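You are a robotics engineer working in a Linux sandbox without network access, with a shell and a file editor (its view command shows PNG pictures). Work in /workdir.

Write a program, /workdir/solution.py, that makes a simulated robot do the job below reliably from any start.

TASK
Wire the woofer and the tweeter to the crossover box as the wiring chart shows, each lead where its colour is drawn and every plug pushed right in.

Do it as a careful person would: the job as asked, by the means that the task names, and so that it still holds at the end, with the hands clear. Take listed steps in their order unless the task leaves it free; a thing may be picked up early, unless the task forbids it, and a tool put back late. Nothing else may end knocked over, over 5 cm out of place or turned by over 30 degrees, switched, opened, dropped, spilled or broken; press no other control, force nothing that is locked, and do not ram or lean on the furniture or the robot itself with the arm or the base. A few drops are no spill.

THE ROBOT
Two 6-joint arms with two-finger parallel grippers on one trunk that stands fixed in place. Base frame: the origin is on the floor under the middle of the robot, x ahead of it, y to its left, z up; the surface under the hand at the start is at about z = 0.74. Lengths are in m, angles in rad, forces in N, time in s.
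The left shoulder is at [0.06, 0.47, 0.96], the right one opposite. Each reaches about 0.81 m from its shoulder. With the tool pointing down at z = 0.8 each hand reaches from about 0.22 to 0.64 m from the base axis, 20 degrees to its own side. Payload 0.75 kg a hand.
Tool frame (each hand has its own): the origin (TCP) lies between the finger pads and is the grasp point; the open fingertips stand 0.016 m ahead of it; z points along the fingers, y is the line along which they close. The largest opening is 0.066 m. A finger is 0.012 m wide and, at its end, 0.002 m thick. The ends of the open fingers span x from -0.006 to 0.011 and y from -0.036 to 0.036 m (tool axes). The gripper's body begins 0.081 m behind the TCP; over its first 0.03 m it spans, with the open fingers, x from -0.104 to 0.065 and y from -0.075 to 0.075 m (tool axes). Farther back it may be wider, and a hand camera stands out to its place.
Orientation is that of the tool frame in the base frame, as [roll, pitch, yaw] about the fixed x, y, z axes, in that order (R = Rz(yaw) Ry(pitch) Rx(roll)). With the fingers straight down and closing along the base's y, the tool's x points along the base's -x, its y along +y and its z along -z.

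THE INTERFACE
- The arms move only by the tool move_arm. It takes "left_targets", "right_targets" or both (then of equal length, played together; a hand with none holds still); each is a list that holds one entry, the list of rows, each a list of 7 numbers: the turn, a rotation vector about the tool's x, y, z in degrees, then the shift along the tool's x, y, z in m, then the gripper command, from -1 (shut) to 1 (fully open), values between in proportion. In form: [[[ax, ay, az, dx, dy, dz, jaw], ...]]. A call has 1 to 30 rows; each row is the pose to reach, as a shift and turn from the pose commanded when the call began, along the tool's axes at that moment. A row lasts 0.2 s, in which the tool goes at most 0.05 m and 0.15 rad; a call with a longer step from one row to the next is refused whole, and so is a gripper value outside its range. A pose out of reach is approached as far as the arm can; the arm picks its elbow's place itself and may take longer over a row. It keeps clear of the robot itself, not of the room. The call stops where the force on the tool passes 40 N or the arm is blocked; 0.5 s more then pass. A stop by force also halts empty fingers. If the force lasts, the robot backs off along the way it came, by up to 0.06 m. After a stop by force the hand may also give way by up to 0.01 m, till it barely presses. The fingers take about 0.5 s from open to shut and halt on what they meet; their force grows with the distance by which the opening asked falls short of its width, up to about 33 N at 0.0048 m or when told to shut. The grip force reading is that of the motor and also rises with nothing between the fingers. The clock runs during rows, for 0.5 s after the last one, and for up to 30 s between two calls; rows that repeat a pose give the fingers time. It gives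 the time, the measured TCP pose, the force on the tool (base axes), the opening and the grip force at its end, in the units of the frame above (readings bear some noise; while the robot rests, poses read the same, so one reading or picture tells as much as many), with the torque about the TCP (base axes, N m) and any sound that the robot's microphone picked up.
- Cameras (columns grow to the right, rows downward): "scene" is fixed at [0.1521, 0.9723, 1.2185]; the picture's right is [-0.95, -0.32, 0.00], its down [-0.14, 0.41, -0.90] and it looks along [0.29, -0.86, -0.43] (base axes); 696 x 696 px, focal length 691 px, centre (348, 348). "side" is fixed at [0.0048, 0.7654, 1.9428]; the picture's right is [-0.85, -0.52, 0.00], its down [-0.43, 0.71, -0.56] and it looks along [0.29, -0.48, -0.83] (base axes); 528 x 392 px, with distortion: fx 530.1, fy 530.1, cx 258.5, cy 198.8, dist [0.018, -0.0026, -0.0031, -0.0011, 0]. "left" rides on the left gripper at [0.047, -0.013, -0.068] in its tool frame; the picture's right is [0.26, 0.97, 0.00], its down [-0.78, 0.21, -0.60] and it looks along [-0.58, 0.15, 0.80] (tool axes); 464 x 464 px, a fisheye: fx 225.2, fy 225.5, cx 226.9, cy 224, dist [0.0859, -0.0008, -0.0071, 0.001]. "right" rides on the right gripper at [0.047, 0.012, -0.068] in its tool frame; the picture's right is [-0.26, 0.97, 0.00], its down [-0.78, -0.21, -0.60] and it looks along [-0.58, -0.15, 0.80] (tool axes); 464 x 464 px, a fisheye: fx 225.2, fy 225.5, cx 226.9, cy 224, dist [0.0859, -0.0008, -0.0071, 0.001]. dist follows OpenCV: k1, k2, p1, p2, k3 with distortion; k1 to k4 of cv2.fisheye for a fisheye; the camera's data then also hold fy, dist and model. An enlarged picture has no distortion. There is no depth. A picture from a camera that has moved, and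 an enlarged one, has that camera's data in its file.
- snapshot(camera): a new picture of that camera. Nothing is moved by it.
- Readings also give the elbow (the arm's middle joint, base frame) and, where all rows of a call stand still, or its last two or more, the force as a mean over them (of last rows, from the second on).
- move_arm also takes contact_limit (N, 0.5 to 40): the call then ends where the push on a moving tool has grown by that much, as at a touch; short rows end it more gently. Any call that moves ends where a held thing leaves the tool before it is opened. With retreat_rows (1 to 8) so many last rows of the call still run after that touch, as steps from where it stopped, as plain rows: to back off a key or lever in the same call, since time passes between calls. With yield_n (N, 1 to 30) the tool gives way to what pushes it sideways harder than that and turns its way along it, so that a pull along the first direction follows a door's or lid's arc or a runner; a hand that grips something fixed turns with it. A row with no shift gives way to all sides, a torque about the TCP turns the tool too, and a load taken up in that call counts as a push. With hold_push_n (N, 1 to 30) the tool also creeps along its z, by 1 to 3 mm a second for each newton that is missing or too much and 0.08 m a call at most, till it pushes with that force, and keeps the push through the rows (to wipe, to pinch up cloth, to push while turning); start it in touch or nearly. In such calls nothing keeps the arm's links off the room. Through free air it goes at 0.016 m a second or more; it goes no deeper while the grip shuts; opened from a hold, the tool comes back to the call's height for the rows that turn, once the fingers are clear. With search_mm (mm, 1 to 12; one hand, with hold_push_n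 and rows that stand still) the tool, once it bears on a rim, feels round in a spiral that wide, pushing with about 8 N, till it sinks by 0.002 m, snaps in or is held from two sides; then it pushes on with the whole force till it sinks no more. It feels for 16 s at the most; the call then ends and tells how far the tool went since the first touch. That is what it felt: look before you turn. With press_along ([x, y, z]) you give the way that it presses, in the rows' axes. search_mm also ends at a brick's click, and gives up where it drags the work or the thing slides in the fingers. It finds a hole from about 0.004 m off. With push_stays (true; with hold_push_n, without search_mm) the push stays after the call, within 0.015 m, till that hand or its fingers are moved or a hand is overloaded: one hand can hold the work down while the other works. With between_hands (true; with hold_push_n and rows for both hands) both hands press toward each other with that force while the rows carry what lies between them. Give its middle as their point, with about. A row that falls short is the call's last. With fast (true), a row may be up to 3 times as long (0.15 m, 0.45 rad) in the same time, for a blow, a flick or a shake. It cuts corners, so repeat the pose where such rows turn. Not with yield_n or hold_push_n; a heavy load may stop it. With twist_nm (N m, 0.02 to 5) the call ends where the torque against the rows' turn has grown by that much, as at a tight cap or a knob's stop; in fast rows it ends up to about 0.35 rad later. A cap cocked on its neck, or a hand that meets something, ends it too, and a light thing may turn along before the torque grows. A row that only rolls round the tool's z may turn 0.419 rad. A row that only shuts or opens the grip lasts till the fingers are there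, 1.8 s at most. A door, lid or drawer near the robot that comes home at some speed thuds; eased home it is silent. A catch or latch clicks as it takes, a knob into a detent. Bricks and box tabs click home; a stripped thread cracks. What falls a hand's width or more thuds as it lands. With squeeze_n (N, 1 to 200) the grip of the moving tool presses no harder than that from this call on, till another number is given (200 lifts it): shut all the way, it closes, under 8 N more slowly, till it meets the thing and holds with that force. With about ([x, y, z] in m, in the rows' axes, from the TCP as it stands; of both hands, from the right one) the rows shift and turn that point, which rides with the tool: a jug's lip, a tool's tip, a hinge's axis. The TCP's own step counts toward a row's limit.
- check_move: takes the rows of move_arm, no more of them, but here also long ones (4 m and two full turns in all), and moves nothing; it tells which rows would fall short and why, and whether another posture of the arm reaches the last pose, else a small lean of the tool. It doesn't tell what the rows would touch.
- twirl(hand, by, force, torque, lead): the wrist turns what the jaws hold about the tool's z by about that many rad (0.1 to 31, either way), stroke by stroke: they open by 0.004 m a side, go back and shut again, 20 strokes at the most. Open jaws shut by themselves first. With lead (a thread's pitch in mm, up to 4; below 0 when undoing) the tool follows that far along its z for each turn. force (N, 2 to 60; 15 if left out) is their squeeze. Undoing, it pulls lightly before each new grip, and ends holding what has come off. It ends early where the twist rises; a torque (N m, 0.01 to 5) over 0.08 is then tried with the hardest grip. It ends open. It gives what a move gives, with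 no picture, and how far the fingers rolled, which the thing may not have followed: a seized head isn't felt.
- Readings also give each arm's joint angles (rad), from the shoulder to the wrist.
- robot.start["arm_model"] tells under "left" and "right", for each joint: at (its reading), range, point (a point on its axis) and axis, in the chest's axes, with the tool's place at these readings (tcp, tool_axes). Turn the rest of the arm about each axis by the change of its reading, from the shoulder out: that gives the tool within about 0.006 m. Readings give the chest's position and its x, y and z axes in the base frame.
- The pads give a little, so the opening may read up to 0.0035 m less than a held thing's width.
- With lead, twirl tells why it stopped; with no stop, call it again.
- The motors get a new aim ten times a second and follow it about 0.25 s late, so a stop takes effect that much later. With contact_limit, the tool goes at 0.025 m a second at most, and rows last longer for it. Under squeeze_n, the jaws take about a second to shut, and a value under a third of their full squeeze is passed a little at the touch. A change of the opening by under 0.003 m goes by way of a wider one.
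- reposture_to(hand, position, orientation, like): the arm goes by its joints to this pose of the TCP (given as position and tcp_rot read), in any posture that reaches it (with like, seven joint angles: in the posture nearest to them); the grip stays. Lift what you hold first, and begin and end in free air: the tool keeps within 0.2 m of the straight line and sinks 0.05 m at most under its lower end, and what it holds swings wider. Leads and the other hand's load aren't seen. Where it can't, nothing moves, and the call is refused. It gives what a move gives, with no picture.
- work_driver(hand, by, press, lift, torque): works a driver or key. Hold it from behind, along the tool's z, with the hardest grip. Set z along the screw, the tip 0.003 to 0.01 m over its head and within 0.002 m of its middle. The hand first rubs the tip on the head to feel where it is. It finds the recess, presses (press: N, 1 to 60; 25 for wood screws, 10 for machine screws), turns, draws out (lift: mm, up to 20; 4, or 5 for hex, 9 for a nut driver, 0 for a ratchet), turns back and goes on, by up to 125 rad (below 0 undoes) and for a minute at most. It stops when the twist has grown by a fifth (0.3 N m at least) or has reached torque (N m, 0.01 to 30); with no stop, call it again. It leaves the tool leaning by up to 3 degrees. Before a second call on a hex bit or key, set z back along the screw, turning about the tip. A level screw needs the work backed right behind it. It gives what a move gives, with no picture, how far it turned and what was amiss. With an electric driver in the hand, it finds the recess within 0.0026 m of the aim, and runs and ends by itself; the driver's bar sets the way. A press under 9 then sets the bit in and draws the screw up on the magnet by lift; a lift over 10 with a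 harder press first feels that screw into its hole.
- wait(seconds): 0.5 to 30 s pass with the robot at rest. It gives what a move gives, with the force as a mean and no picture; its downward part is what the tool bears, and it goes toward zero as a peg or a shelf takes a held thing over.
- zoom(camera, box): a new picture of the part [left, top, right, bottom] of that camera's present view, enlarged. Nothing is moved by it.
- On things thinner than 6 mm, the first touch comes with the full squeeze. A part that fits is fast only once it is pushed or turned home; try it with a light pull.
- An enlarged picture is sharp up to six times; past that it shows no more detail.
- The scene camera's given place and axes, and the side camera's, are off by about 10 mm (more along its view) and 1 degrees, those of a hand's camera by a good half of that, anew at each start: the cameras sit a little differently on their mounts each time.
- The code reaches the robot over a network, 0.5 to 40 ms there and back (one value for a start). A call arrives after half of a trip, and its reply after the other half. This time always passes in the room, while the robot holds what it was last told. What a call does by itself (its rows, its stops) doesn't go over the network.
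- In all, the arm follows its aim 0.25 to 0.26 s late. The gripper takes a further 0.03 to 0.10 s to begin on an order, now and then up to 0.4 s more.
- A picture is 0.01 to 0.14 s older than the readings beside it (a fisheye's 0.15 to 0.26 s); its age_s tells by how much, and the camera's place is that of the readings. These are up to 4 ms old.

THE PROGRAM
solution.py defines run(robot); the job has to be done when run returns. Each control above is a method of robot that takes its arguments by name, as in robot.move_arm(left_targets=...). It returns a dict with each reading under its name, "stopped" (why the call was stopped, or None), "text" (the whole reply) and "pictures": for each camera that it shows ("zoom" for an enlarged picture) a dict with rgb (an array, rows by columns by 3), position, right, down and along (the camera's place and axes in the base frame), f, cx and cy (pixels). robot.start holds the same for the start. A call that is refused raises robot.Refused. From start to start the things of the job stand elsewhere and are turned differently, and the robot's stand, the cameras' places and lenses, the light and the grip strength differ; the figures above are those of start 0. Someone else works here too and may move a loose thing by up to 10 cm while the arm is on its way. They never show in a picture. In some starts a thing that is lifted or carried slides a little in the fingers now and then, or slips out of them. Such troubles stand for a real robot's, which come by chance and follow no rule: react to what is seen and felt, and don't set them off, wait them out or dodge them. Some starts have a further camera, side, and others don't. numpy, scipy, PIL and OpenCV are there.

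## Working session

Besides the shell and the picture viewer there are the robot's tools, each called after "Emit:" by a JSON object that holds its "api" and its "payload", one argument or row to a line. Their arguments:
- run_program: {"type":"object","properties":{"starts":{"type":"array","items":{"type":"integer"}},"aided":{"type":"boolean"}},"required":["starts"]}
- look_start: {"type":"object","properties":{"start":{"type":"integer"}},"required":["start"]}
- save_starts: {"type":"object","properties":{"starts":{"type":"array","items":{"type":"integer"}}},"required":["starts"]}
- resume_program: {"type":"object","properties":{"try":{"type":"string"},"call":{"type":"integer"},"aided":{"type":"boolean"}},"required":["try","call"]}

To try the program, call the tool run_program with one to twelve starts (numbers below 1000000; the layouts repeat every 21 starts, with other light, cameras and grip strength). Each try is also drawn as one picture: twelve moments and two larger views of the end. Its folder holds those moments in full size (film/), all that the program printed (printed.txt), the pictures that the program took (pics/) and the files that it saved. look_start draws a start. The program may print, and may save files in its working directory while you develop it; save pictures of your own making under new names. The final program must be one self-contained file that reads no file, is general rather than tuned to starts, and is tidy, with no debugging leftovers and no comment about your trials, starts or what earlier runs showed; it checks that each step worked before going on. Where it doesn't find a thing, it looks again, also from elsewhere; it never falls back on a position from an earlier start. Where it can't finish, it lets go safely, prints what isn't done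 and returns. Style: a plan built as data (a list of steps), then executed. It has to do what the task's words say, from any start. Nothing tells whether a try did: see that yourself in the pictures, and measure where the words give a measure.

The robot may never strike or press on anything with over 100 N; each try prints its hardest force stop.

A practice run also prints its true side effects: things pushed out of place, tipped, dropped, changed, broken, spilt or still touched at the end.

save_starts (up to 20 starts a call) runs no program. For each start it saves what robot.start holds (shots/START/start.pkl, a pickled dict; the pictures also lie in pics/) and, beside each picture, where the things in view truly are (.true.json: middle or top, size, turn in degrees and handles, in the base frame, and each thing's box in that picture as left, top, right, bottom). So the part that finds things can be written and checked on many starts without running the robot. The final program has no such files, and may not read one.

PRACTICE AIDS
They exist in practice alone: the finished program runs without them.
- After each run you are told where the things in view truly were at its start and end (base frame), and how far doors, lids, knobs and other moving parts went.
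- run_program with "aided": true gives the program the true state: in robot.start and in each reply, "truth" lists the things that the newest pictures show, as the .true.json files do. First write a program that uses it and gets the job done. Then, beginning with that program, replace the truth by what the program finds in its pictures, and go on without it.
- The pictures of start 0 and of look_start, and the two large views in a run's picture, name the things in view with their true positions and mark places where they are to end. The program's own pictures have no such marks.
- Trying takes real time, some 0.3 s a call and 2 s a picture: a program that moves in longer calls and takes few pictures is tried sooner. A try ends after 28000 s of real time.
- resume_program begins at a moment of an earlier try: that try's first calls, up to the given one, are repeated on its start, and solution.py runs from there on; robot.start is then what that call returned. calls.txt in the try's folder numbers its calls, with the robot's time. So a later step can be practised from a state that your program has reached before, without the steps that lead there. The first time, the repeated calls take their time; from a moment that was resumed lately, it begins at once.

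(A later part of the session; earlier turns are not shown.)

View /workdir/tmp/sheet0.png

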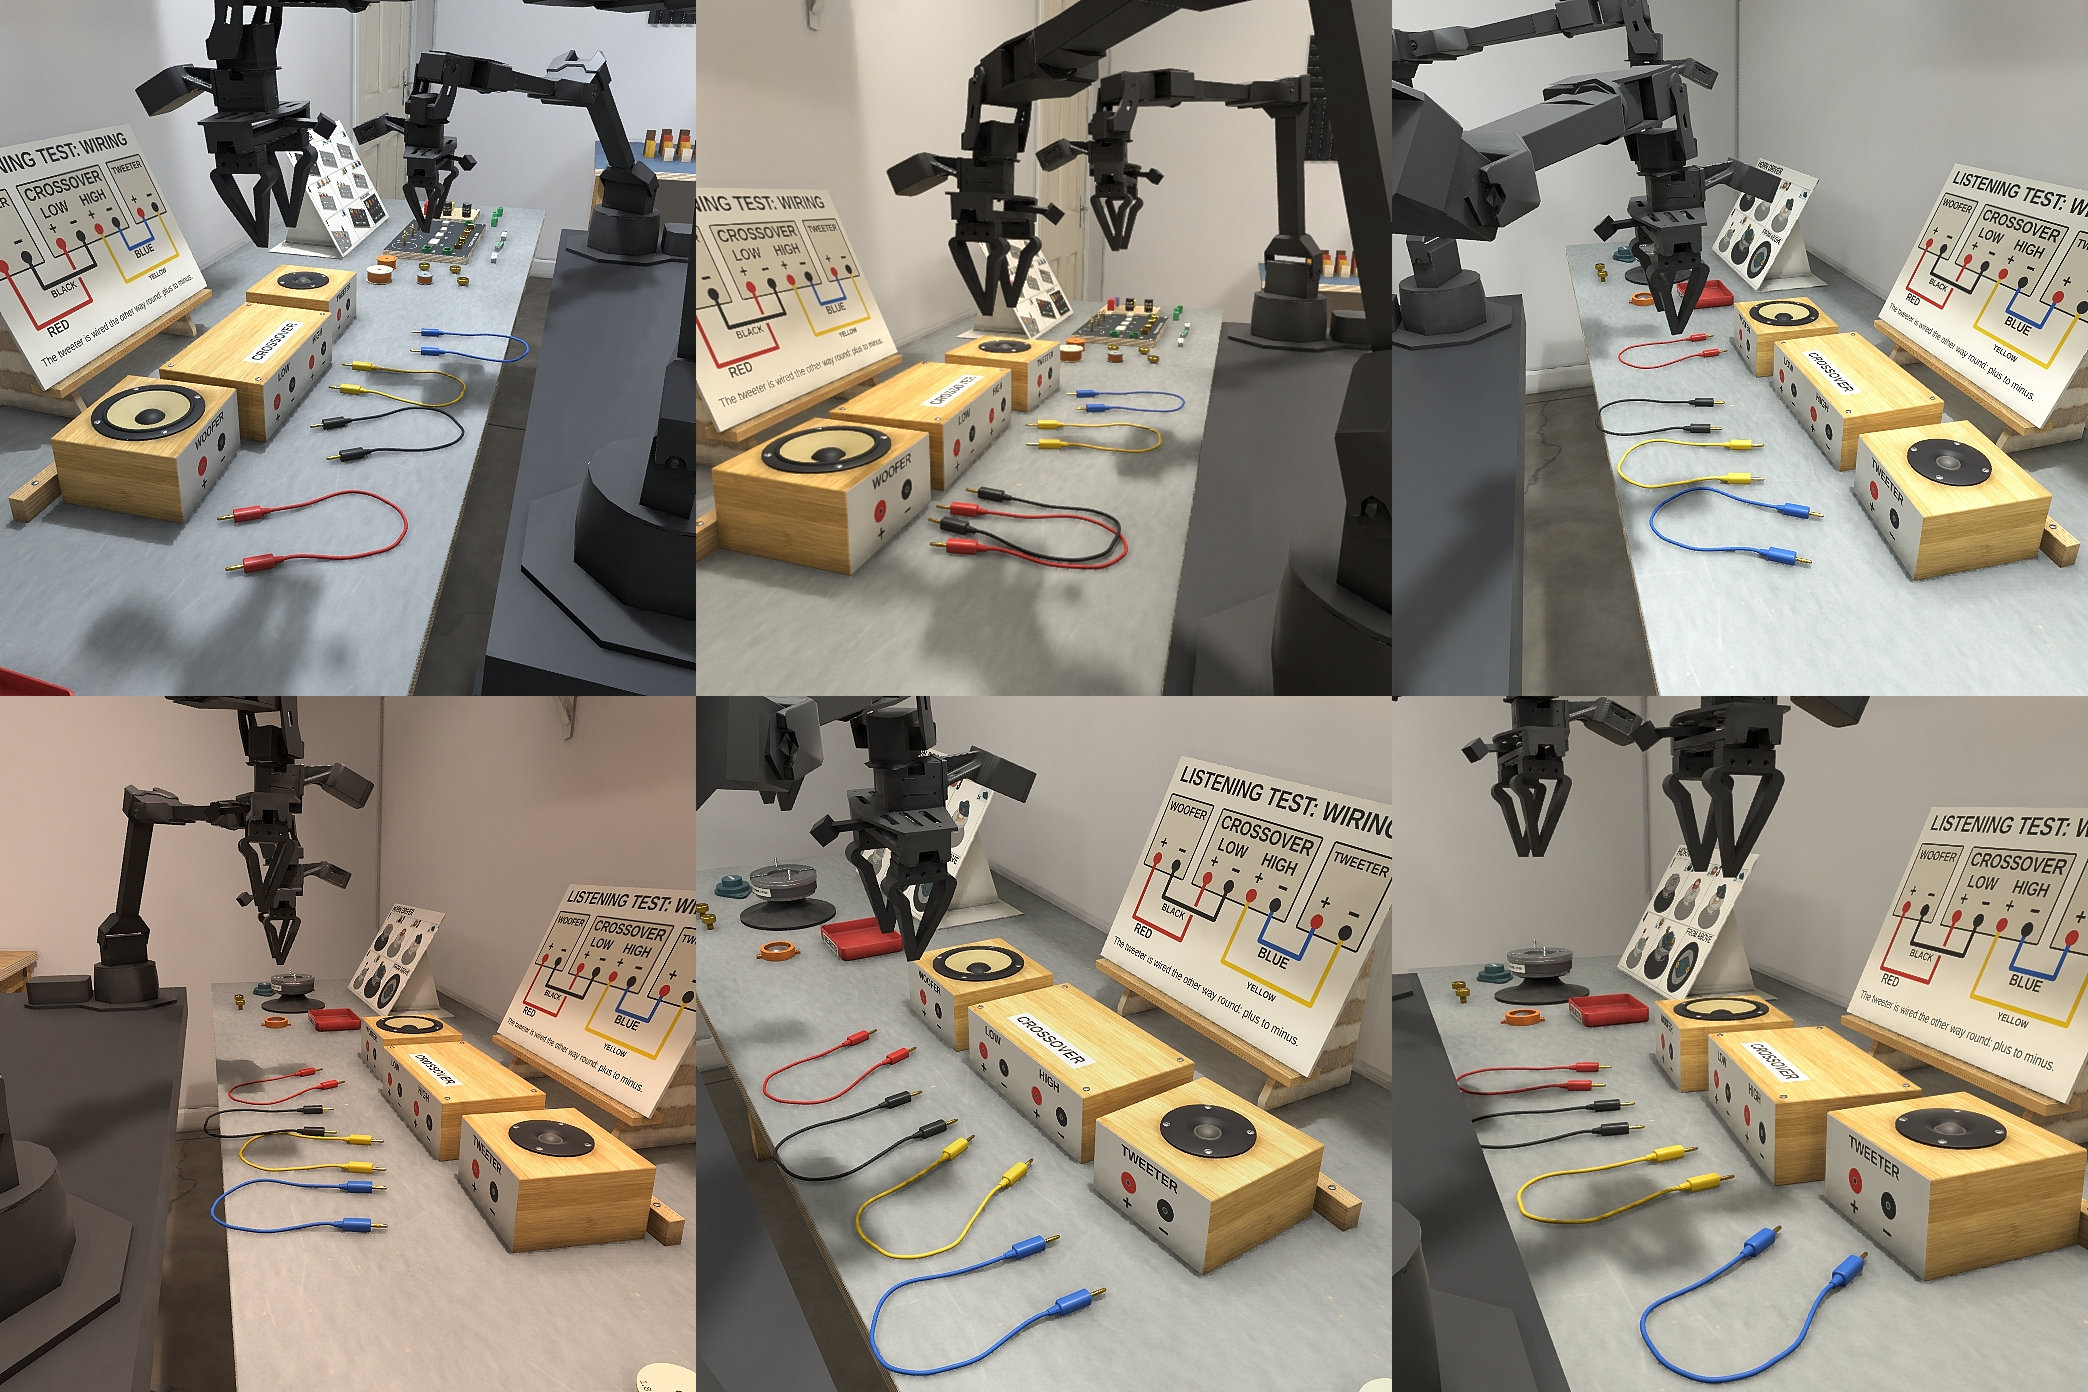

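View /workdir/tmp/sheet6.png

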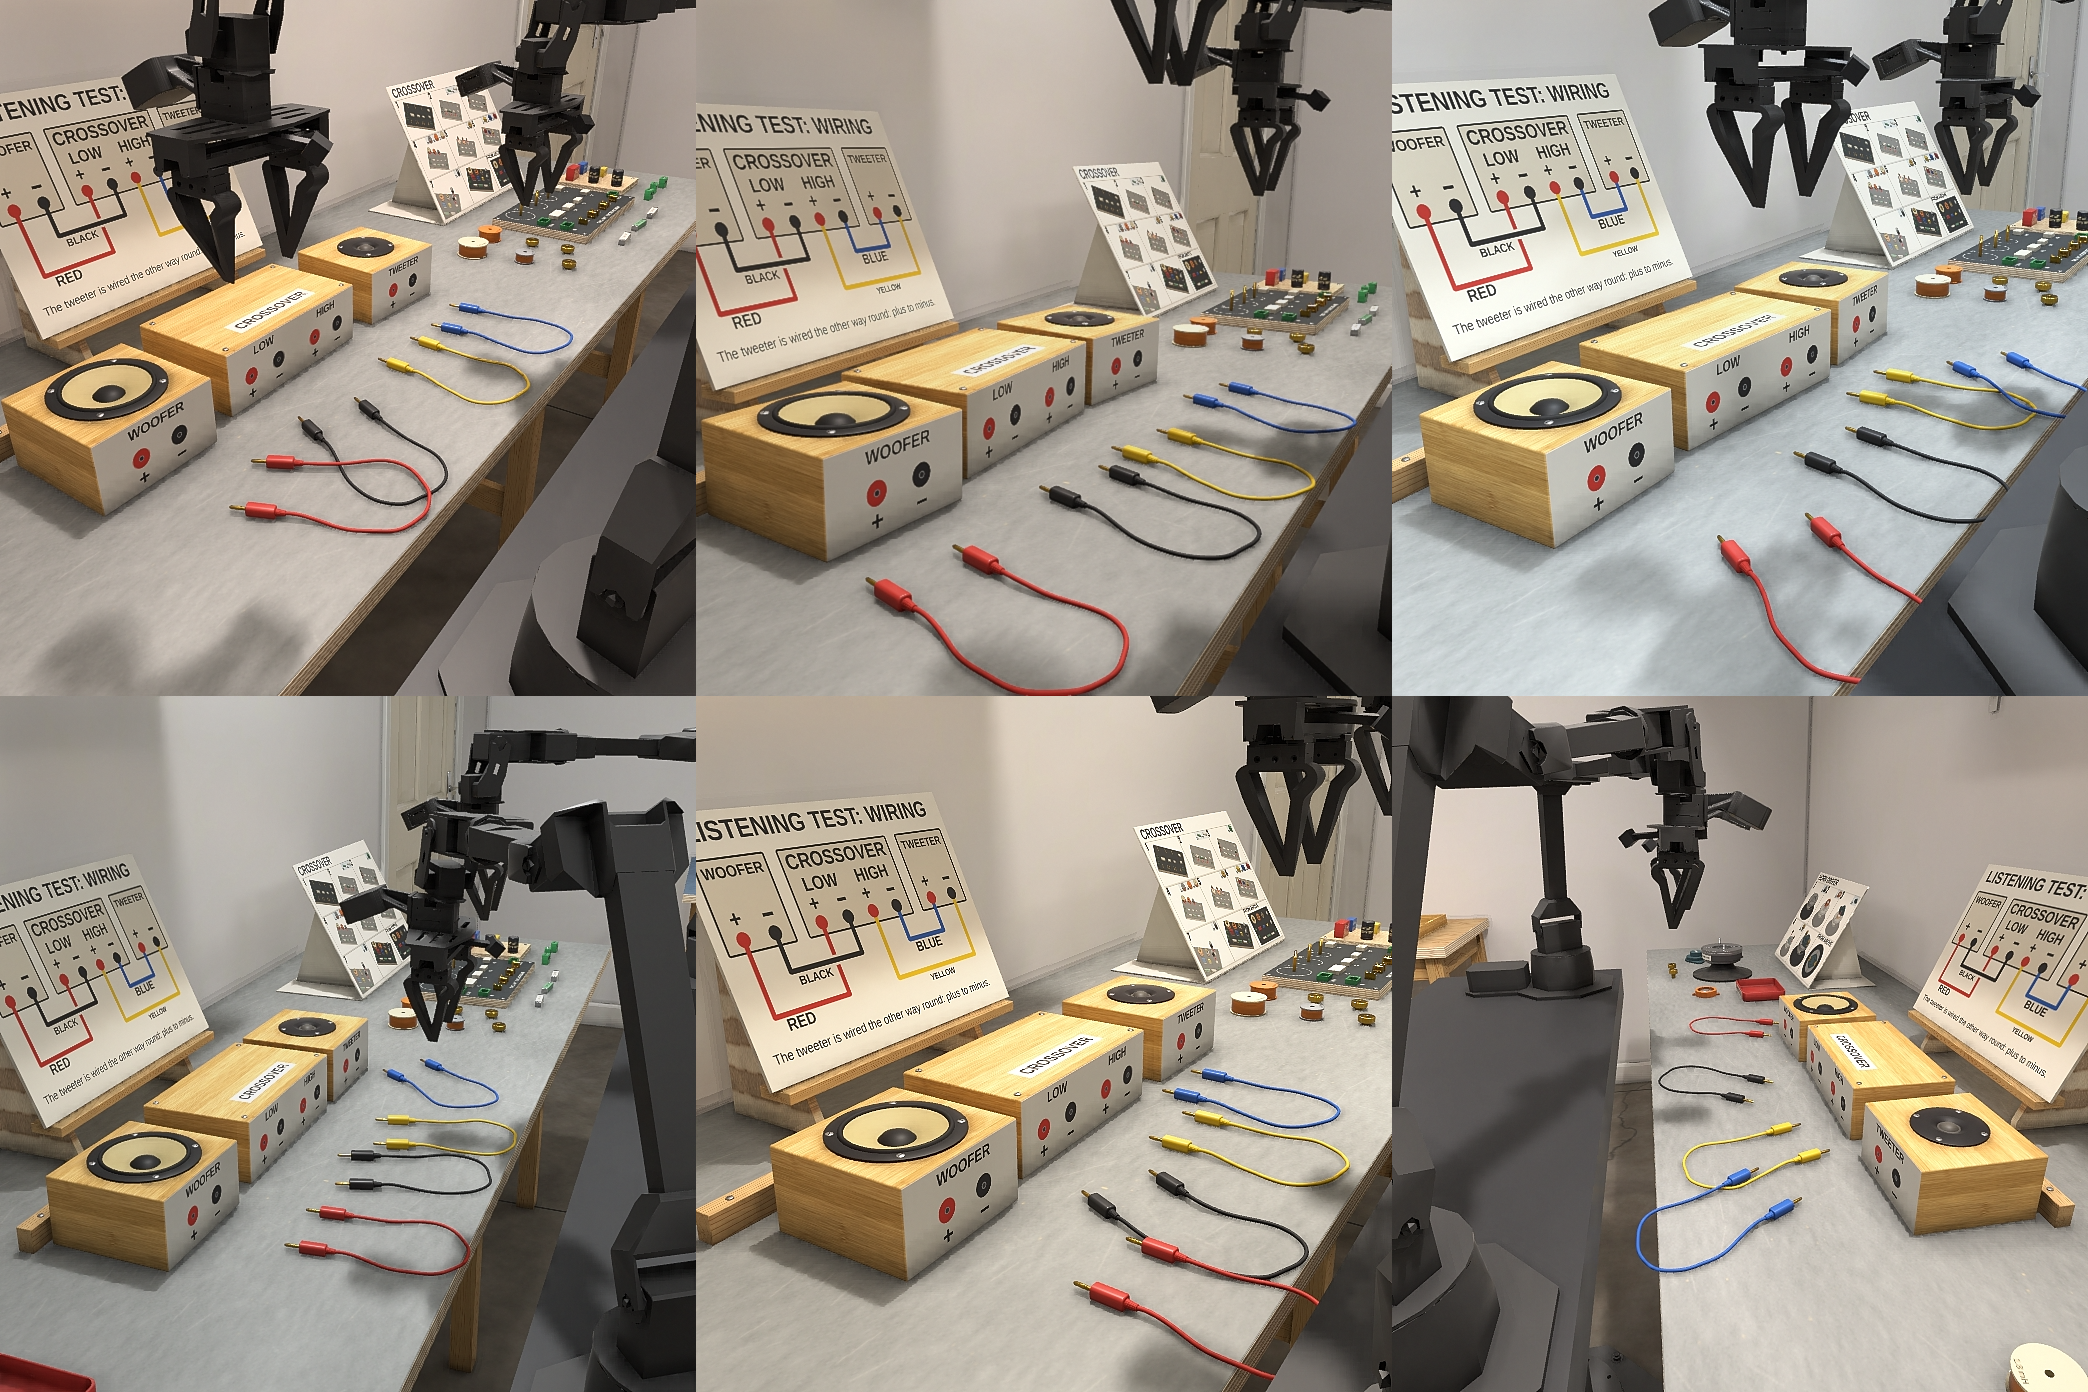

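View /workdir/tmp/sheet12.png

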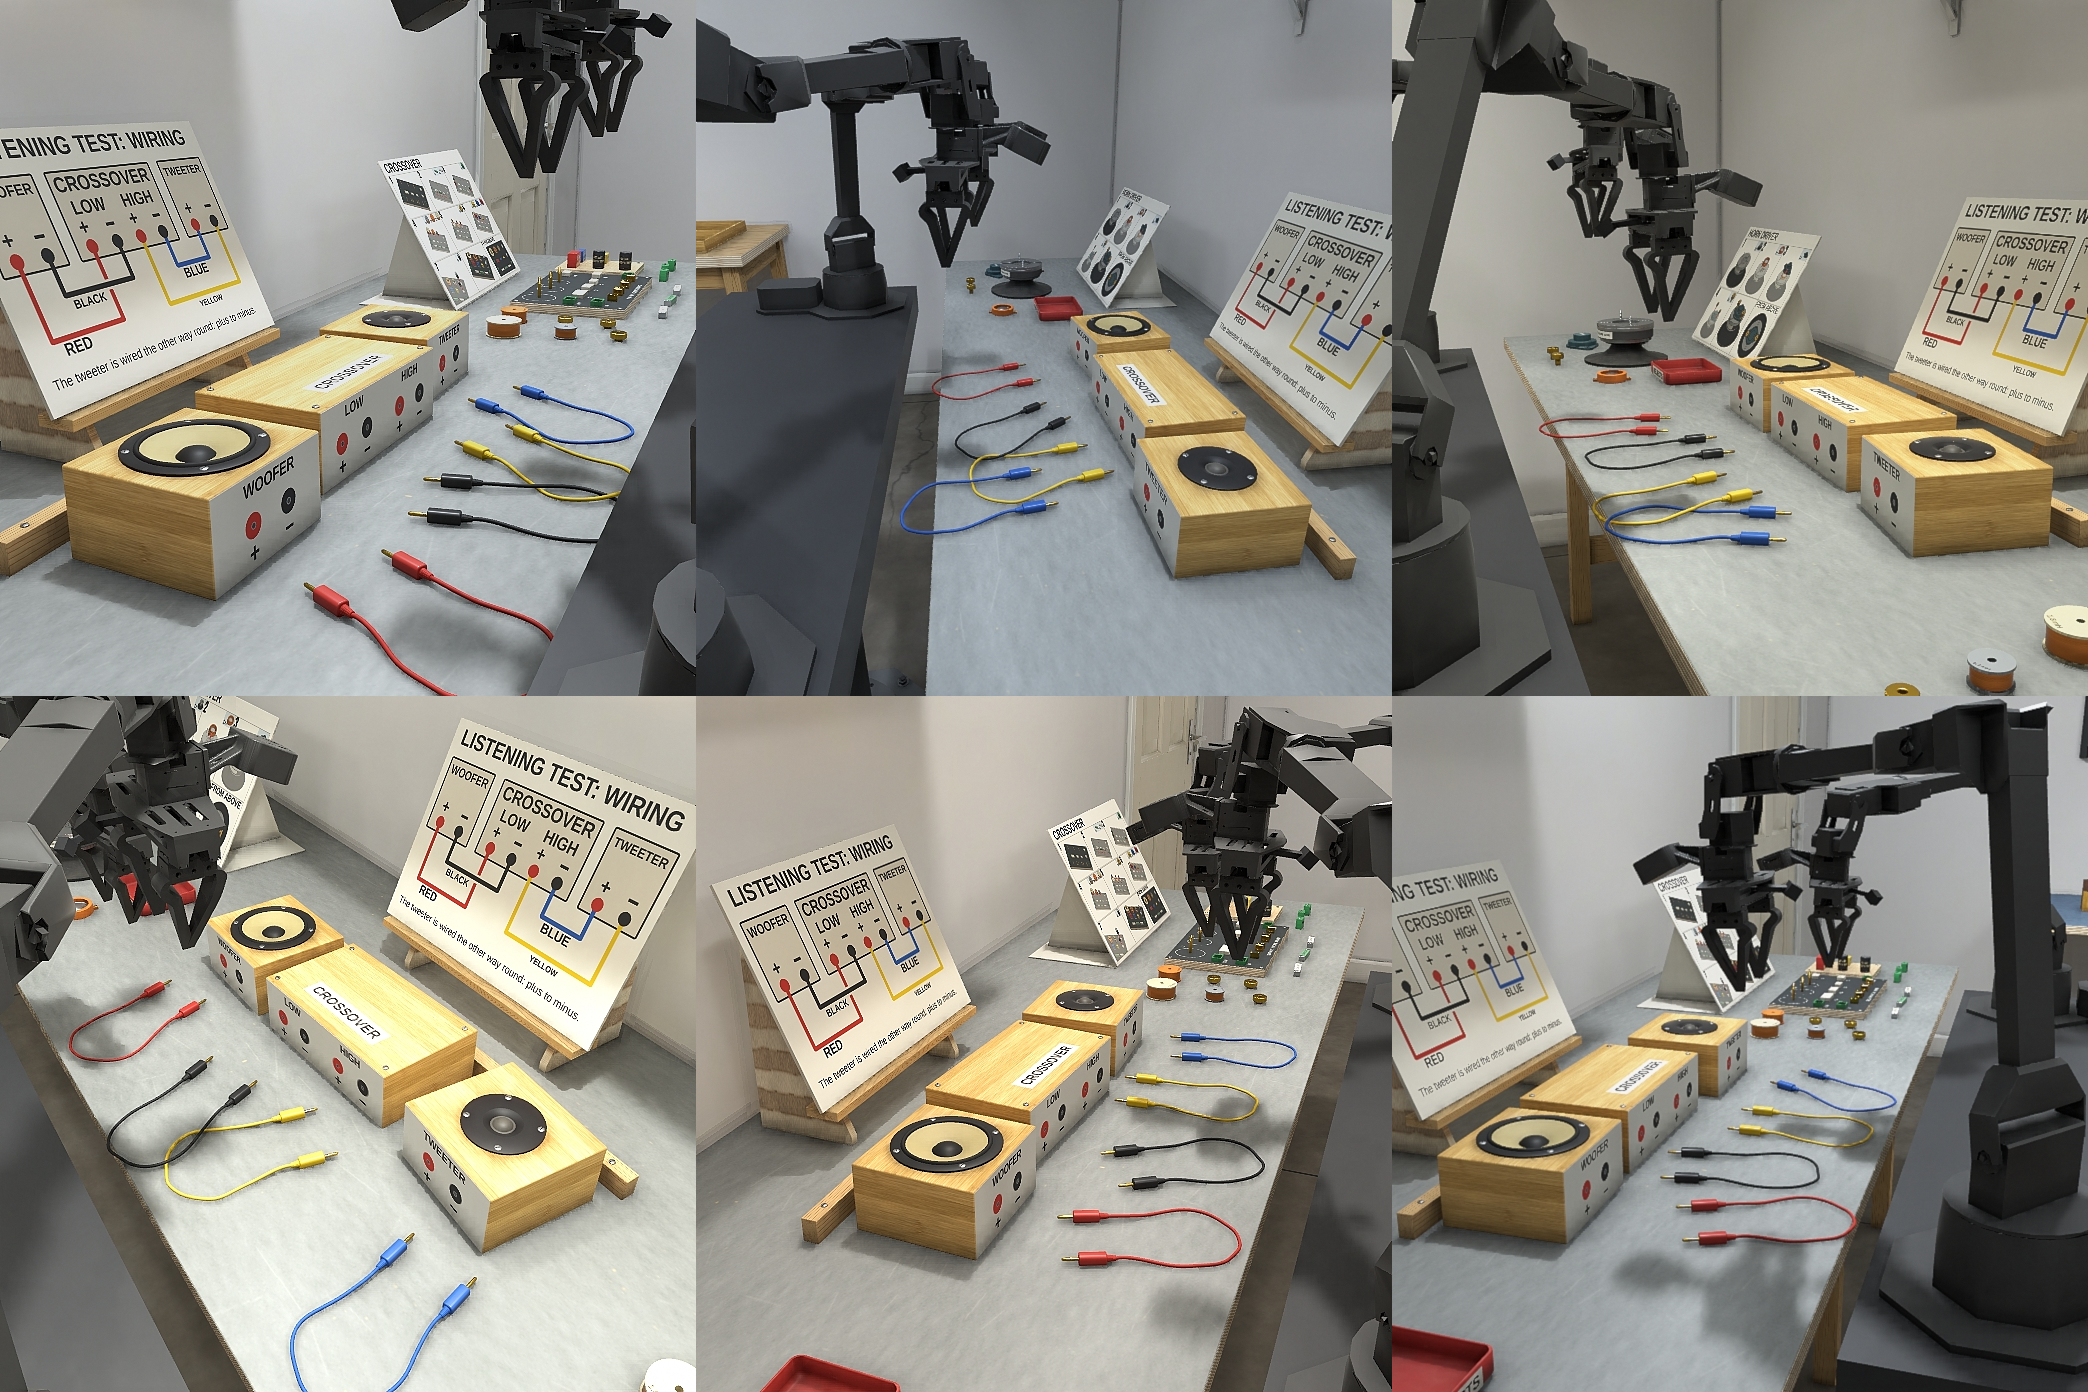

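```bash
cd /workdir; cat > solution.py <<'E'
import numpy as np, time, pickle
from scipy.spatial.transform import Rotation as Rot
def pose(r,h):
    return np.array(r[h+'_position']), Rot.from_euler('xyz',r[h+'_tcp_rot']).as_matrix()
def down(yaw=0,pitch=0):
    return Rot.from_euler('z',yaw,degrees=True).as_matrix()@Rot.from_euler('y',-pitch,degrees=True).as_matrix()@np.diag([-1.,1,-1])
class A:
    def __init__(s,robot): s.robot=robot; s.r=robot.start
    def go(s,h,p,R,jaw=1,step=0.03,**kw):
        p0,R0=pose(s.r,h)
        d=R0.T@(np.array(p)-p0); w=Rot.from_matrix(R0.T@R).as_rotvec()
        n=int(max(1,np.ceil(np.linalg.norm(d)/step),np.ceil(np.linalg.norm(w)/0.12)))
        rows=[[*map(float,np.degrees(w)*k/n),*map(float,d*k/n),jaw] for k in range(1,n+1)]
        t=time.time()
        s.r=s.robot.move_arm(**{h+'_targets':[rows]},**kw)
        p1,R1=pose(s.r,h)
        print('go',h,np.round(p,4),'err',np.round((p1-p)*1000,1),np.round(np.degrees(Rot.from_matrix(R1@R.T).as_rotvec()),2),s.r['stopped'],list(s.r.get('pictures',{})),round(time.time()-t,2),s.r['t'])
        return s.r
def run(robot):
    a=A(robot)
    print(robot.start.keys()); print(dir(robot))
    r=robot.zoom(camera='scene',box=[170,400,290,520]); print(r['text']); print({k:v for k,v in r['pictures']['zoom'].items() if k!='rgb'}, r['pictures']['zoom']['rgb'].shape, r.keys())
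    r=robot.zoom(camera='scene',box=[200,480,310,590])
    R=down(34)
    r=a.go('left',[0.44,0.405,0.86],R); print(r['text']); print(r.get('truth'))
    r=a.go('left',[0.44,0.405,0.86],R)
    r=a.go('left',[0.44,0.405,0.86],R)
    r=robot.snapshot(camera='left'); print(r['text']);print(r.get('truth'))
    r=robot.zoom(camera='left',box=[150,100,350,300]);print(r['text']); print({k:v for k,v in r['pictures']['zoom'].items() if k!='rgb'}, r['pictures']['zoom']['rgb'].shape)
    r=a.go('left',[0.45,0.38,0.80],down(0))
    r=a.go('left',[0.45,0.38,0.80],down(0))
    r=robot.snapshot(camera='left')
    r=robot.zoom(camera='left',box=[100,100,400,400])
    r=a.go('left',[0.45,0.38,0.80],down(0),jaw=-0.64)
    r=robot.snapshot(camera='left')
    r=robot.zoom(camera='left',box=[100,100,400,400])
    r=a.go('left',[0.45,0.38,0.80],down(0,30),jaw=-0.64)
    r=robot.snapshot(camera='left')
    r=robot.zoom(camera='left',box=[100,100,400,400])
    r=robot.snapshot(camera='scene')
E
```

```text
(no output)
```

Emit:
{"api": "run_program", "payload": {
  "starts": [0],
  "aided": true
}}

```text
start 0: the program ran to its end; ended at 9 s after 18 calls; force stops 0; side effects: none; picture: runs/003_start0/film.png
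truly, at the start (base frame, m): red test lead middle [0.345, 0.389, 0.743]; red plug middle [0.413, 0.482, 0.746], turned -56.0 degrees; red plug middle [0.457, 0.415, 0.746], turned -56.0 degrees; black test lead middle [0.321, 0.172, 0.743]; black plug middle [0.385, 0.268, 0.746], turned -54.0 degrees; black plug middle [0.432, 0.203, 0.746], turned -54.0 degrees; yellow test lead middle [0.337, 0.053, 0.743]; yellow plug middle [0.441, 0.102, 0.746], turned -85.0 degrees; yellow plug middle [0.447, 0.022, 0.746], turned -85.0 degrees; blue test lead middle [0.26, -0.128, 0.742]; blue plug middle [0.357, -0.067, 0.746], turned -78.0 degrees; blue plug middle [0.374, -0.145, 0.746], turned -78.0 degrees; tweeter test box middle [0.597, -0.121, 0.784], turned -89.0 degrees; woofer test box middle [0.595, 0.369, 0.784], turned -86.0 degrees; crossover box middle [0.573, 0.136, 0.782], turned -90.0 degrees
truly, at the end (base frame, m): red test lead middle [0.345, 0.389, 0.743]; red plug middle [0.413, 0.482, 0.746], turned -56.0 degrees; red plug middle [0.457, 0.415, 0.746], turned -56.0 degrees; black test lead middle [0.321, 0.172, 0.743]; black plug middle [0.385, 0.268, 0.746], turned -54.0 degrees; black plug middle [0.432, 0.203, 0.746], turned -54.0 degrees; yellow test lead middle [0.337, 0.053, 0.743]; yellow plug middle [0.441, 0.102, 0.746], turned -85.0 degrees; yellow plug middle [0.447, 0.022, 0.746], turned -85.0 degrees; blue test lead middle [0.26, -0.128, 0.742]; blue plug middle [0.357, -0.067, 0.746], turned -78.0 degrees; blue plug middle [0.374, -0.145, 0.746], turned -78.0 degrees; woofer test box middle [0.595, 0.369, 0.784], turned -86.0 degrees; crossover box middle [0.573, 0.136, 0.782], turned -90.0 degrees; tweeter test box middle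 [0.597, -0.121, 0.784], turned -89.0 degrees; reject tray middle [0.525, 0.735, 0.752], turned -90.0 degrees
0.742], [0.41, 0.187, 0.746], [0.363, 0.252, 0.746]], 'top_z': 0.746}, {'name': 'black plug', 'centre': [0.385, 0.268, 0.746], 'size': [0.012, 0.012, 0.058], 'yaw': -54.0, 'tilt': 90, 'foot_top_z': [0.74, 0.752]}, {'name': 'black plug', 'centre': [0.432, 0.203, 0.746], 'size': [0.012, 0.012, 0.058], 'yaw': -54.0, 'tilt': 90, 'foot_top_z': [0.74, 0.752]}, {'name': 'yellow test lead', 'centre': [0.337, 0.053, 0.743], 'corners': [[0.293, 0.094, 0.742], [0.293, 0.011, 0.742], [0.421, 0.02, 0.746], [0.414, 0.099, 0.746]], 'top_z': 0.746}, {'name': 'yellow plug', 'centre': [0.441, 0.102, 0.746], 'size': [0.012, 0.012, 0.058], 'yaw': -85.0, 'tilt': 90, 'foot_top_z': [0.74, 0.752]}, {'name': 'yellow plug', 'centre': [0.447, 0.022, 0.746], 'size': [0.012, 0.012, 0.058], 'yaw': -85.0, 'tilt': 90, 'foot_top_z': [0.74, 0.752]}, {'name': 'blue test lead', 'centre': [0.26, -0.128, 0.742], 'corners': [[0.213, -0.094, 0.741], [0.214, -0.17, 0.741], [0.347, -0.151, 0.746], [0.331, -0.072, 0.746]], 'top_z': 0.746}, {'name': 'blue plug', 'centre': [0.357, -0.067, 0.746], 'size': [0.012, 0.012, 0.058], 'yaw': -78.0, 'tilt': 90, 'foot_top_z': [0.74, 0.752]}, {'name': 'blue plug', 'centre': [0.374, -0.145, 0.746], 'size': [0.012, 0.012, 0.058], 'yaw': -78.0, 'tilt': 90, 'foot_top_z': [0.74, 0.752]}, {'name': 'woofer test box', 'centre': [0.595, 0.369, 0.784], 'size': [0.16, 0.15, 0.088], 'yaw': -86.0, 'tilt': 0, 'foot_top_z': [0.74, 0.828]}, {'name': 'crossover box', 'centre': [0.573, 0.136, 0.782], 'size': [0.26, 0.15, 0.085], 'yaw': -90.0, 'tilt': 0, 'foot_top_z': [0.74, 0.825]}, {'name': 'tweeter test box', 'centre': [0.597, -0.121, 0.784], 'size': [0.16, 0.15, 0.088], 'yaw': -89.0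, 'tilt': 0, 'foot_top_z': [0.74, 0.828]}, {'name': 'reject tray', 'centre': [0.525, 0.735, 0.752], 'size': [0.13, 0.11, 0.025], 'yaw': -90.0, 'tilt': 0, 'foot_top_z': [0.74, 0.765]}]
2.01 times; it has an f, cx and cy of its own
{'position': array([0.4089, 0.369 , 0.926 ]), 'right': array([-7.556e-01,  6.550e-01,  3.000e-04]), 'down': array([0.5253, 0.6057, 0.5977]), 'along': array([ 0.3913,  0.4517, -0.8018]), 'f': 451.7, 'cx': 172.2, 'cy': 293.6, 'age_s': 0.231} (464, 464, 3)
go left [0.45 0.38 0.8 ] err [-5.3  1.7 -1.7] [0.2  0.57 0.61] None [] 1.1 5.1
go left [0.45 0.38 0.8 ] err [ 1.5 -0.5 -0.5] [-0.21 -0.23 -0.44] None [] 0.68 5.8
go left [0.45 0.38 0.8 ] err [ 0.9 -0.1  0. ] [ 0.09  0.11 -0.49] None [] 0.85 7.1
go left [0.45 0.38 0.8 ] err [ 0.3  1.6 -7.3] [0.22 1.01 1.02] None [] 1.26 8.8
```

```bash
cd /workdir; ls runs/003_start0 runs/003_start0/*/; cut -c1-600 runs/003_start0/printed.txt; cat runs/003_start0/calls.txt | cut -c1-200
```

```text
runs/003_start0:
calls.txt
film
film.png
pics
printed.txt
solution.py

runs/003_start0/film/:
00_0s.png
01_0s.png
02_5s.png
03_5s.png
04_5s.png
05_5s.png
06_9s.png
07_9s.png
08_9s.png
09_9s.png
10_9s.png
11_9s.png

runs/003_start0/pics/:
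000_left.json
000_left.png
000_right.json
000_right.png
000_scene.json
000_scene.png
000_side.json
000_side.png
001_zoom.json
001_zoom.png
002_zoom.json
002_zoom.png
006_left.json
006_left.png
007_zoom.json
007_zoom.png
011_left.json
011_left.png
012_zoom.json
012_zoom.png
014_left.json
014_left.png
015_zoom.json
015_zoom.png
017_left.json
017_left.png
018_zoom.json
018_zoom.png
019_scene.json
019_scene.png
dict_keys(['stopped', 'text', 't', 'left_position', 'left_tcp_rot', 'left_wrist_force', 'left_torque', 'left_grip_width', 'left_finger_force', 'left_joint angles', 'left_elbow', 'right_position', 'right_tcp_rot', 'right_wrist_force', 'right_torque', 'right_grip_width', 'right_finger_force', 'right_joint angles', 'right_elbow', 'chest position', 'chest axes', 'truth', 'pictures', 'arm_model'])
['Refused', '__class__', '__delattr__', '__dict__', '__dir__', '__doc__', '__eq__', '__firstlineno__', '__format__', '__ge__', '__getattr__', '__getattribute__', '__getstate__', '__gt__', '__hash__', '__init__', '__init_subclass__', '__le__', '__lt__', '__module__', '__ne__', '__new__', '__reduce__', '__reduce_ex__', '__repr__', '__setattr__', '__sizeof__', '__static_attributes__', '__str__', '__subclasshook__', '__weakref__', '_answer', '_n', 'start']
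5.80 times; it has an f, cx and cy of its own
{'position': array([0.1521, 0.9723, 1.2185]), 'right': array([-0.9487, -0.3163,  0.    ]), 'down': array([-0.1356,  0.4068, -0.9034]), 'along': array([ 0.2857, -0.857 , -0.4288]), 'f': 4009.7, 'cx': 1032.4, 'cy': -301.6, 'age_s': 0.039} (696, 696, 3) dict_keys(['stopped', 'text', '5.80 times; it has an f, cx and cy of its own', 'truth', 'pictures'])
go left [0.44  0.405 0.86 ] err [ 2.5 -2.1  7. ] [-0.15 -0.45 -0.51] None [] 1.43 2.1
t: 2.1
left_position: [0.4425, 0.4029, 0.867]
left_tcp_rot: [-3.135, 0.005, -2.557]
left_wrist_force: [1.3, -0.8, 2.5]
left_torque: [0.03, 0.1, -0.01]
left_grip_width: 0.0661
left_finger_force: 0.1
left_joint angles: [0.173, 0.269, 0.0, 1.89, 0.002, 0.974, 0.756]
left_elbow: [0.194, 0.446, 1.2319]
right_position: [0.3528, -0.0204, 0.9849]
right_tcp_rot: [-3.129, -0.012, -3.14]
right_wrist_force: [-2.4, -4.4, -2.1]
right_torque: [0.08, -0.04, -0.01]
right_grip_width: 0.066
right_finger_force: 0.1
right_joint angles: [0.993, 0.719, 0.0, 0.724, 0.003, 1.716, 0.99]
right_elbow: [0.1942, -0.2708, 1.1466]
left joints allow a turn about the tool's z of: [3.84, -2.269]
chest position: [0.0, -0.0001, 0.9601]
chest axes: [[1.0, 0.0, 0.0], [0.0, 1.0, 0.0], [0.0, 0.0, 1.0]]
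[{'name': 'red test lead', 'centre': [0.345, 0.389, 0.743], 'corners': [[0.287, 0.399, 0.742], [0.337, 0.332, 0.742], [0.435, 0.4, 0.746], [0.39, 0.467, 0.746]], 'top_z': 0.746}, {'name': 'red plug', 'centre': [0.413, 0.482, 0.746], 'size': [0.012, 0.012, 0.058], 'yaw': -56.0, 'tilt': 90, 'foot_top_z': [0.74, 0.752]}, {'name': 'red plug', 'centre': [0.457, 0.415, 0.746], 'size': [0.012, 0.012, 0.058], 'yaw': -56.0, 'tilt': 90, 'foot_top_z': [0.74, 0.752]}, {'name': 'black test lead', 'centre': [0.321, 0.172, 0.743], 'corners': [[0.26, 0.172, 0.742], [0.305, 0.114, 0.742], [0.41, 0.187, 0.746],
go left [0.44  0.405 0.86 ] err [ 0.5  0.1 -0.6] [-0.08 -0.05  0.3 ] None [] 0.6 2.8
go left [0.44  0.405 0.86 ] err [ 0.2  0.8 -1.6] [ 0.09 -0.08  0.24] None [] 0.65 3.5
taken
[{'name': 'red test lead', 'centre': [0.345, 0.389, 0.743], 'corners': [[0.287, 0.399, 0.742], [0.337, 0.332, 0.742], [0.435, 0.4, 0.746], [0.39, 0.467, 0.746]], 'top_z': 0.746}, {'name': 'red plug', 'centre': [0.413, 0.482, 0.746], 'size': [0.012, 0.012, 0.058], 'yaw': -56.0, 'tilt': 90, 'foot_top_z': [0.74, 0.752]}, {'name': 'red plug', 'centre': [0.457, 0.415, 0.746], 'size': [0.012, 0.012, 0.058], 'yaw': -56.0, 'tilt': 90, 'foot_top_z': [0.74, 0.752]}, {'name': 'black test lead', 'centre': [0.321, 0.172, 0.743], 'corners': [[0.26, 0.172, 0.742], [0.305, 0.114, 0.742], [0.41, 0.187, 0.746],
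2.01 times; it has an f, cx and cy of its own
{'position': array([0.4089, 0.369 , 0.926 ]), 'right': array([-7.556e-01,  6.550e-01,  3.000e-04]), 'down': array([0.5253, 0.6057, 0.5977]), 'along': array([ 0.3913,  0.4517, -0.8018]), 'f': 451.7, 'cx': 172.2, 'cy': 293.6, 'age_s': 0.231} (464, 464, 3)
go left [0.45 0.38 0.8 ] err [-5.3  1.7 -1.7] [0.2  0.57 0.61] None [] 1.1 5.1
go left [0.45 0.38 0.8 ] err [ 1.5 -0.5 -0.5] [-0.21 -0.23 -0.44] None [] 0.68 5.8
go left [0.45 0.38 0.8 ] err [ 0.9 -0.1  0. ] [ 0.09  0.11 -0.49] None [] 0.85 7.1
go left [0.45 0.38 0.8 ] err [ 0.3  1.6 -7.3] [0.22 1.01 1.02] None [] 1.26 8.8
1 0.1 s zoom
2 0.1 s zoom
3 2.1 s move_arm
4 2.8 s move_arm
5 3.5 s move_arm
6 3.5 s snapshot
7 3.5 s zoom
8 5.1 s move_arm
9 5.8 s move_arm
10 5.8 s snapshot
11 5.8 s zoom
12 7.1 s move_arm
13 7.1 s snapshot
14 7.1 s zoom
15 8.8 s move_arm
16 8.8 s snapshot
17 8.8 s zoom
18 8.8 s snapshot
```

```bash
cd /workdir; cat > tmp/mont.py <<'E'
import sys, numpy as np, cv2
from PIL import Image
out=sys.argv[1]; cols=int(sys.argv[2]); size=int(sys.argv[3]); fs=sys.argv[4:]
ims=[]
for f in fs:
    im=np.array(Image.open(f).convert('RGB')); h,w=im.shape[:2]; k=size/max(h,w)
    im=cv2.resize(im,(int(w*k),int(h*k)),interpolation=cv2.INTER_AREA if k<1 else cv2.INTER_CUBIC)
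    c=np.zeros((size,size,3),np.uint8); c[:im.shape[0],:im.shape[1]]=im
    cv2.putText(c,'/'.join(f.split('/')[-3::2])[:-4][-34:],(3,14),0,0.45,(0,255,0),1); ims.append(c)
while len(ims)%cols: ims.append(np.zeros_like(ims[0]))
Image.fromarray(np.vstack([np.hstack(ims[i:i+cols]) for i in range(0,len(ims),cols)])).save(out,quality=90)
E
cd runs/003_start0/pics; python3 /workdir/tmp/mont.py /workdir/tmp/m.jpg 4 480 001_zoom.png 002_zoom.png 006_left.png 007_zoom.png 011_left.png 012_zoom.png 014_left.png 015_zoom.png 017_left.png 018_zoom.png 019_scene.png
```

```text
(no output)
```

View /workdir/tmp/m.jpg

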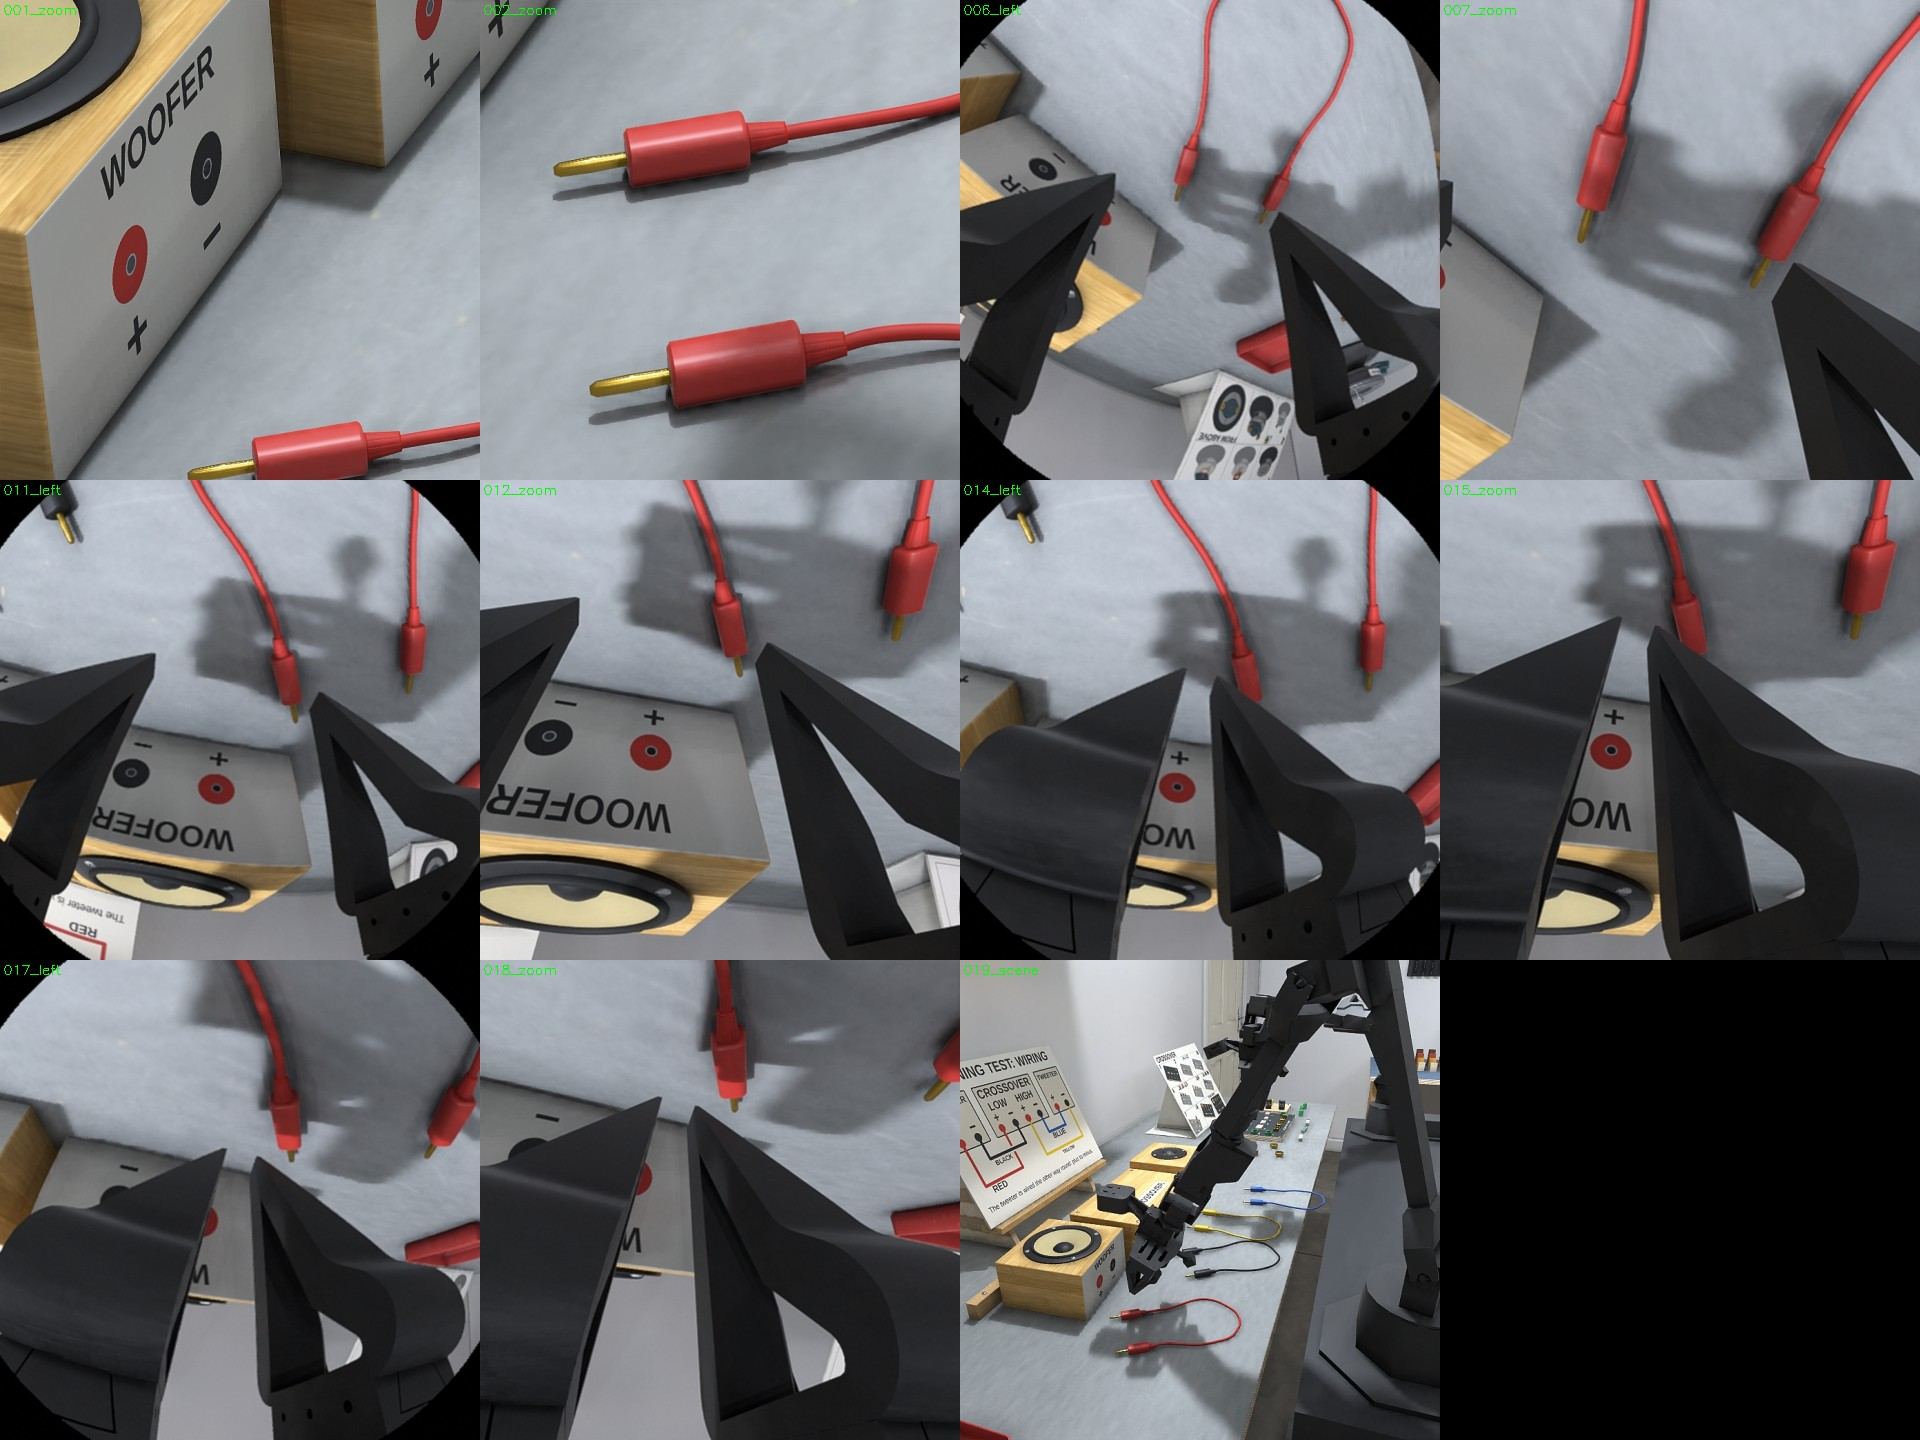

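```bash
cd /workdir; cat > solution.py <<'E'
import numpy as np, time, pickle
from scipy.spatial.transform import Rotation as Rot
def pose(r,h):
    return np.array(r[h+'_position']), Rot.from_euler('xyz',r[h+'_tcp_rot']).as_matrix()
def down(yaw=0,pitch=0):
    return Rot.from_euler('z',yaw,degrees=True).as_matrix()@Rot.from_euler('y',-pitch,degrees=True).as_matrix()@np.diag([-1.,1,-1])
LOG=[]
class A:
    def __init__(s,robot): s.robot=robot; s.r=robot.start
    def go(s,h,p,R,jaw=1,step=0.03,n=1,**kw):
      for _ in range(n):
        p0,R0=pose(s.r,h)
        d=R0.T@(np.array(p)-p0); w=Rot.from_matrix(R0.T@R).as_rotvec()
        n=int(max(1,np.ceil(np.linalg.norm(d)/step),np.ceil(np.linalg.norm(w)/0.12)))
        rows=[[*map(float,np.degrees(w)*k/n),*map(float,d*k/n),jaw] for k in range(1,n+1)]
        s.r=s.robot.move_arm(**{h+'_targets':[rows]},**kw)
        p1,R1=pose(s.r,h)
        print('go',h,np.round(p,4),'err',np.round((p1-p)*1000,1),np.round(np.degrees(Rot.from_matrix(R1@R.T).as_rotvec()),2),s.r['stopped'],s.r['t'],s.r[h+'_wrist_force'],s.r[h+'_grip_width'],s.r[h+'_finger_force'])
      return s.r
    def shot(s,cam,box=None,tag=''):
        r=s.robot.snapshot(camera=cam) if box is None else s.robot.zoom(camera=cam,box=box)
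        p=list(r['pictures'].values())[0]
        LOG.append(dict(cam=cam,pic=p,truth=r.get('truth'),r={k:v for k,v in s.r.items() if k not in('pictures','truth')},tag=tag))
        print('pic',len(LOG)-1,cam,tag,[(t['name'],t['centre'],t['yaw'],t['tilt']) for t in r.get('truth',[]) if t['name']=='red plug'])
        return p
def run(robot):
    a=A(robot)
    a.go('right',[0.3,-0.3,0.95],down(0,20))
    for y in (0.365,0.136):
        a.go('left',[0.38,y,0.85],down(0,45),n=2)
        a.shot('left'); a.shot('left',[90,60,370,340])
    a.go('left',[0.35,0.4,0.9],down(0,30))
    a.go('right',[0.38,-0.12,0.85],down(0,45),n=2)
    a.shot('right'); a.shot('right',[90,60,370,340])
    for pitch in (15,30,45):
        R=down(34,pitch); u=np.array([np.cos(np.radians(34)),np.sin(np.radians(34)),0])
        t=[t for t in robot.snapshot(camera='scene')['truth'] if t['name']=='red plug']; t=min(t,key=lambda t:t['centre'][1])
        yaw=t['yaw']+90;R=down(yaw,pitch); u=np.array([np.cos(np.radians(yaw)),np.sin(np.radians(yaw)),0])
        g=np.array(t['centre'])-0.004*u-R[:,2]*0.008
        a.go('left',g+[0,0,0.04],R,jaw=0,n=3)
        a.shot('left')
        a.go('left',g+[0,0,0.01],R,jaw=0,n=2)
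        a.go('left',g,R,jaw=0,n=2)
        a.shot('left',[130,100,330,300]); a.shot('scene',[190,450,310,570])
        p,R1=pose(a.r,'left')
        a.go('left',p,R1,jaw=-1); a.go('left',p,R1,jaw=-1)
        a.shot('left',[130,100,330,300])
        a.go('left',[0.46,0.39,0.79],down(4,pitch),jaw=-1,n=2)
        a.shot('left');a.shot('left',[150,130,310,290]); a.shot('scene',[170,410,290,530])
        a.go('left',g+[0,0,0.02],R,jaw=-1,n=1)
        a.go('left',g+[0,0,0.002],R,jaw=-1,n=1)
        a.go('left',g+[0,0,0.002],R,jaw=0,n=1)
        a.go('left',g+[0,0,0.06],R,jaw=0,n=1)
    pickle.dump(LOG,open('log.pkl','wb'))
E
```

```text
(no output)
```

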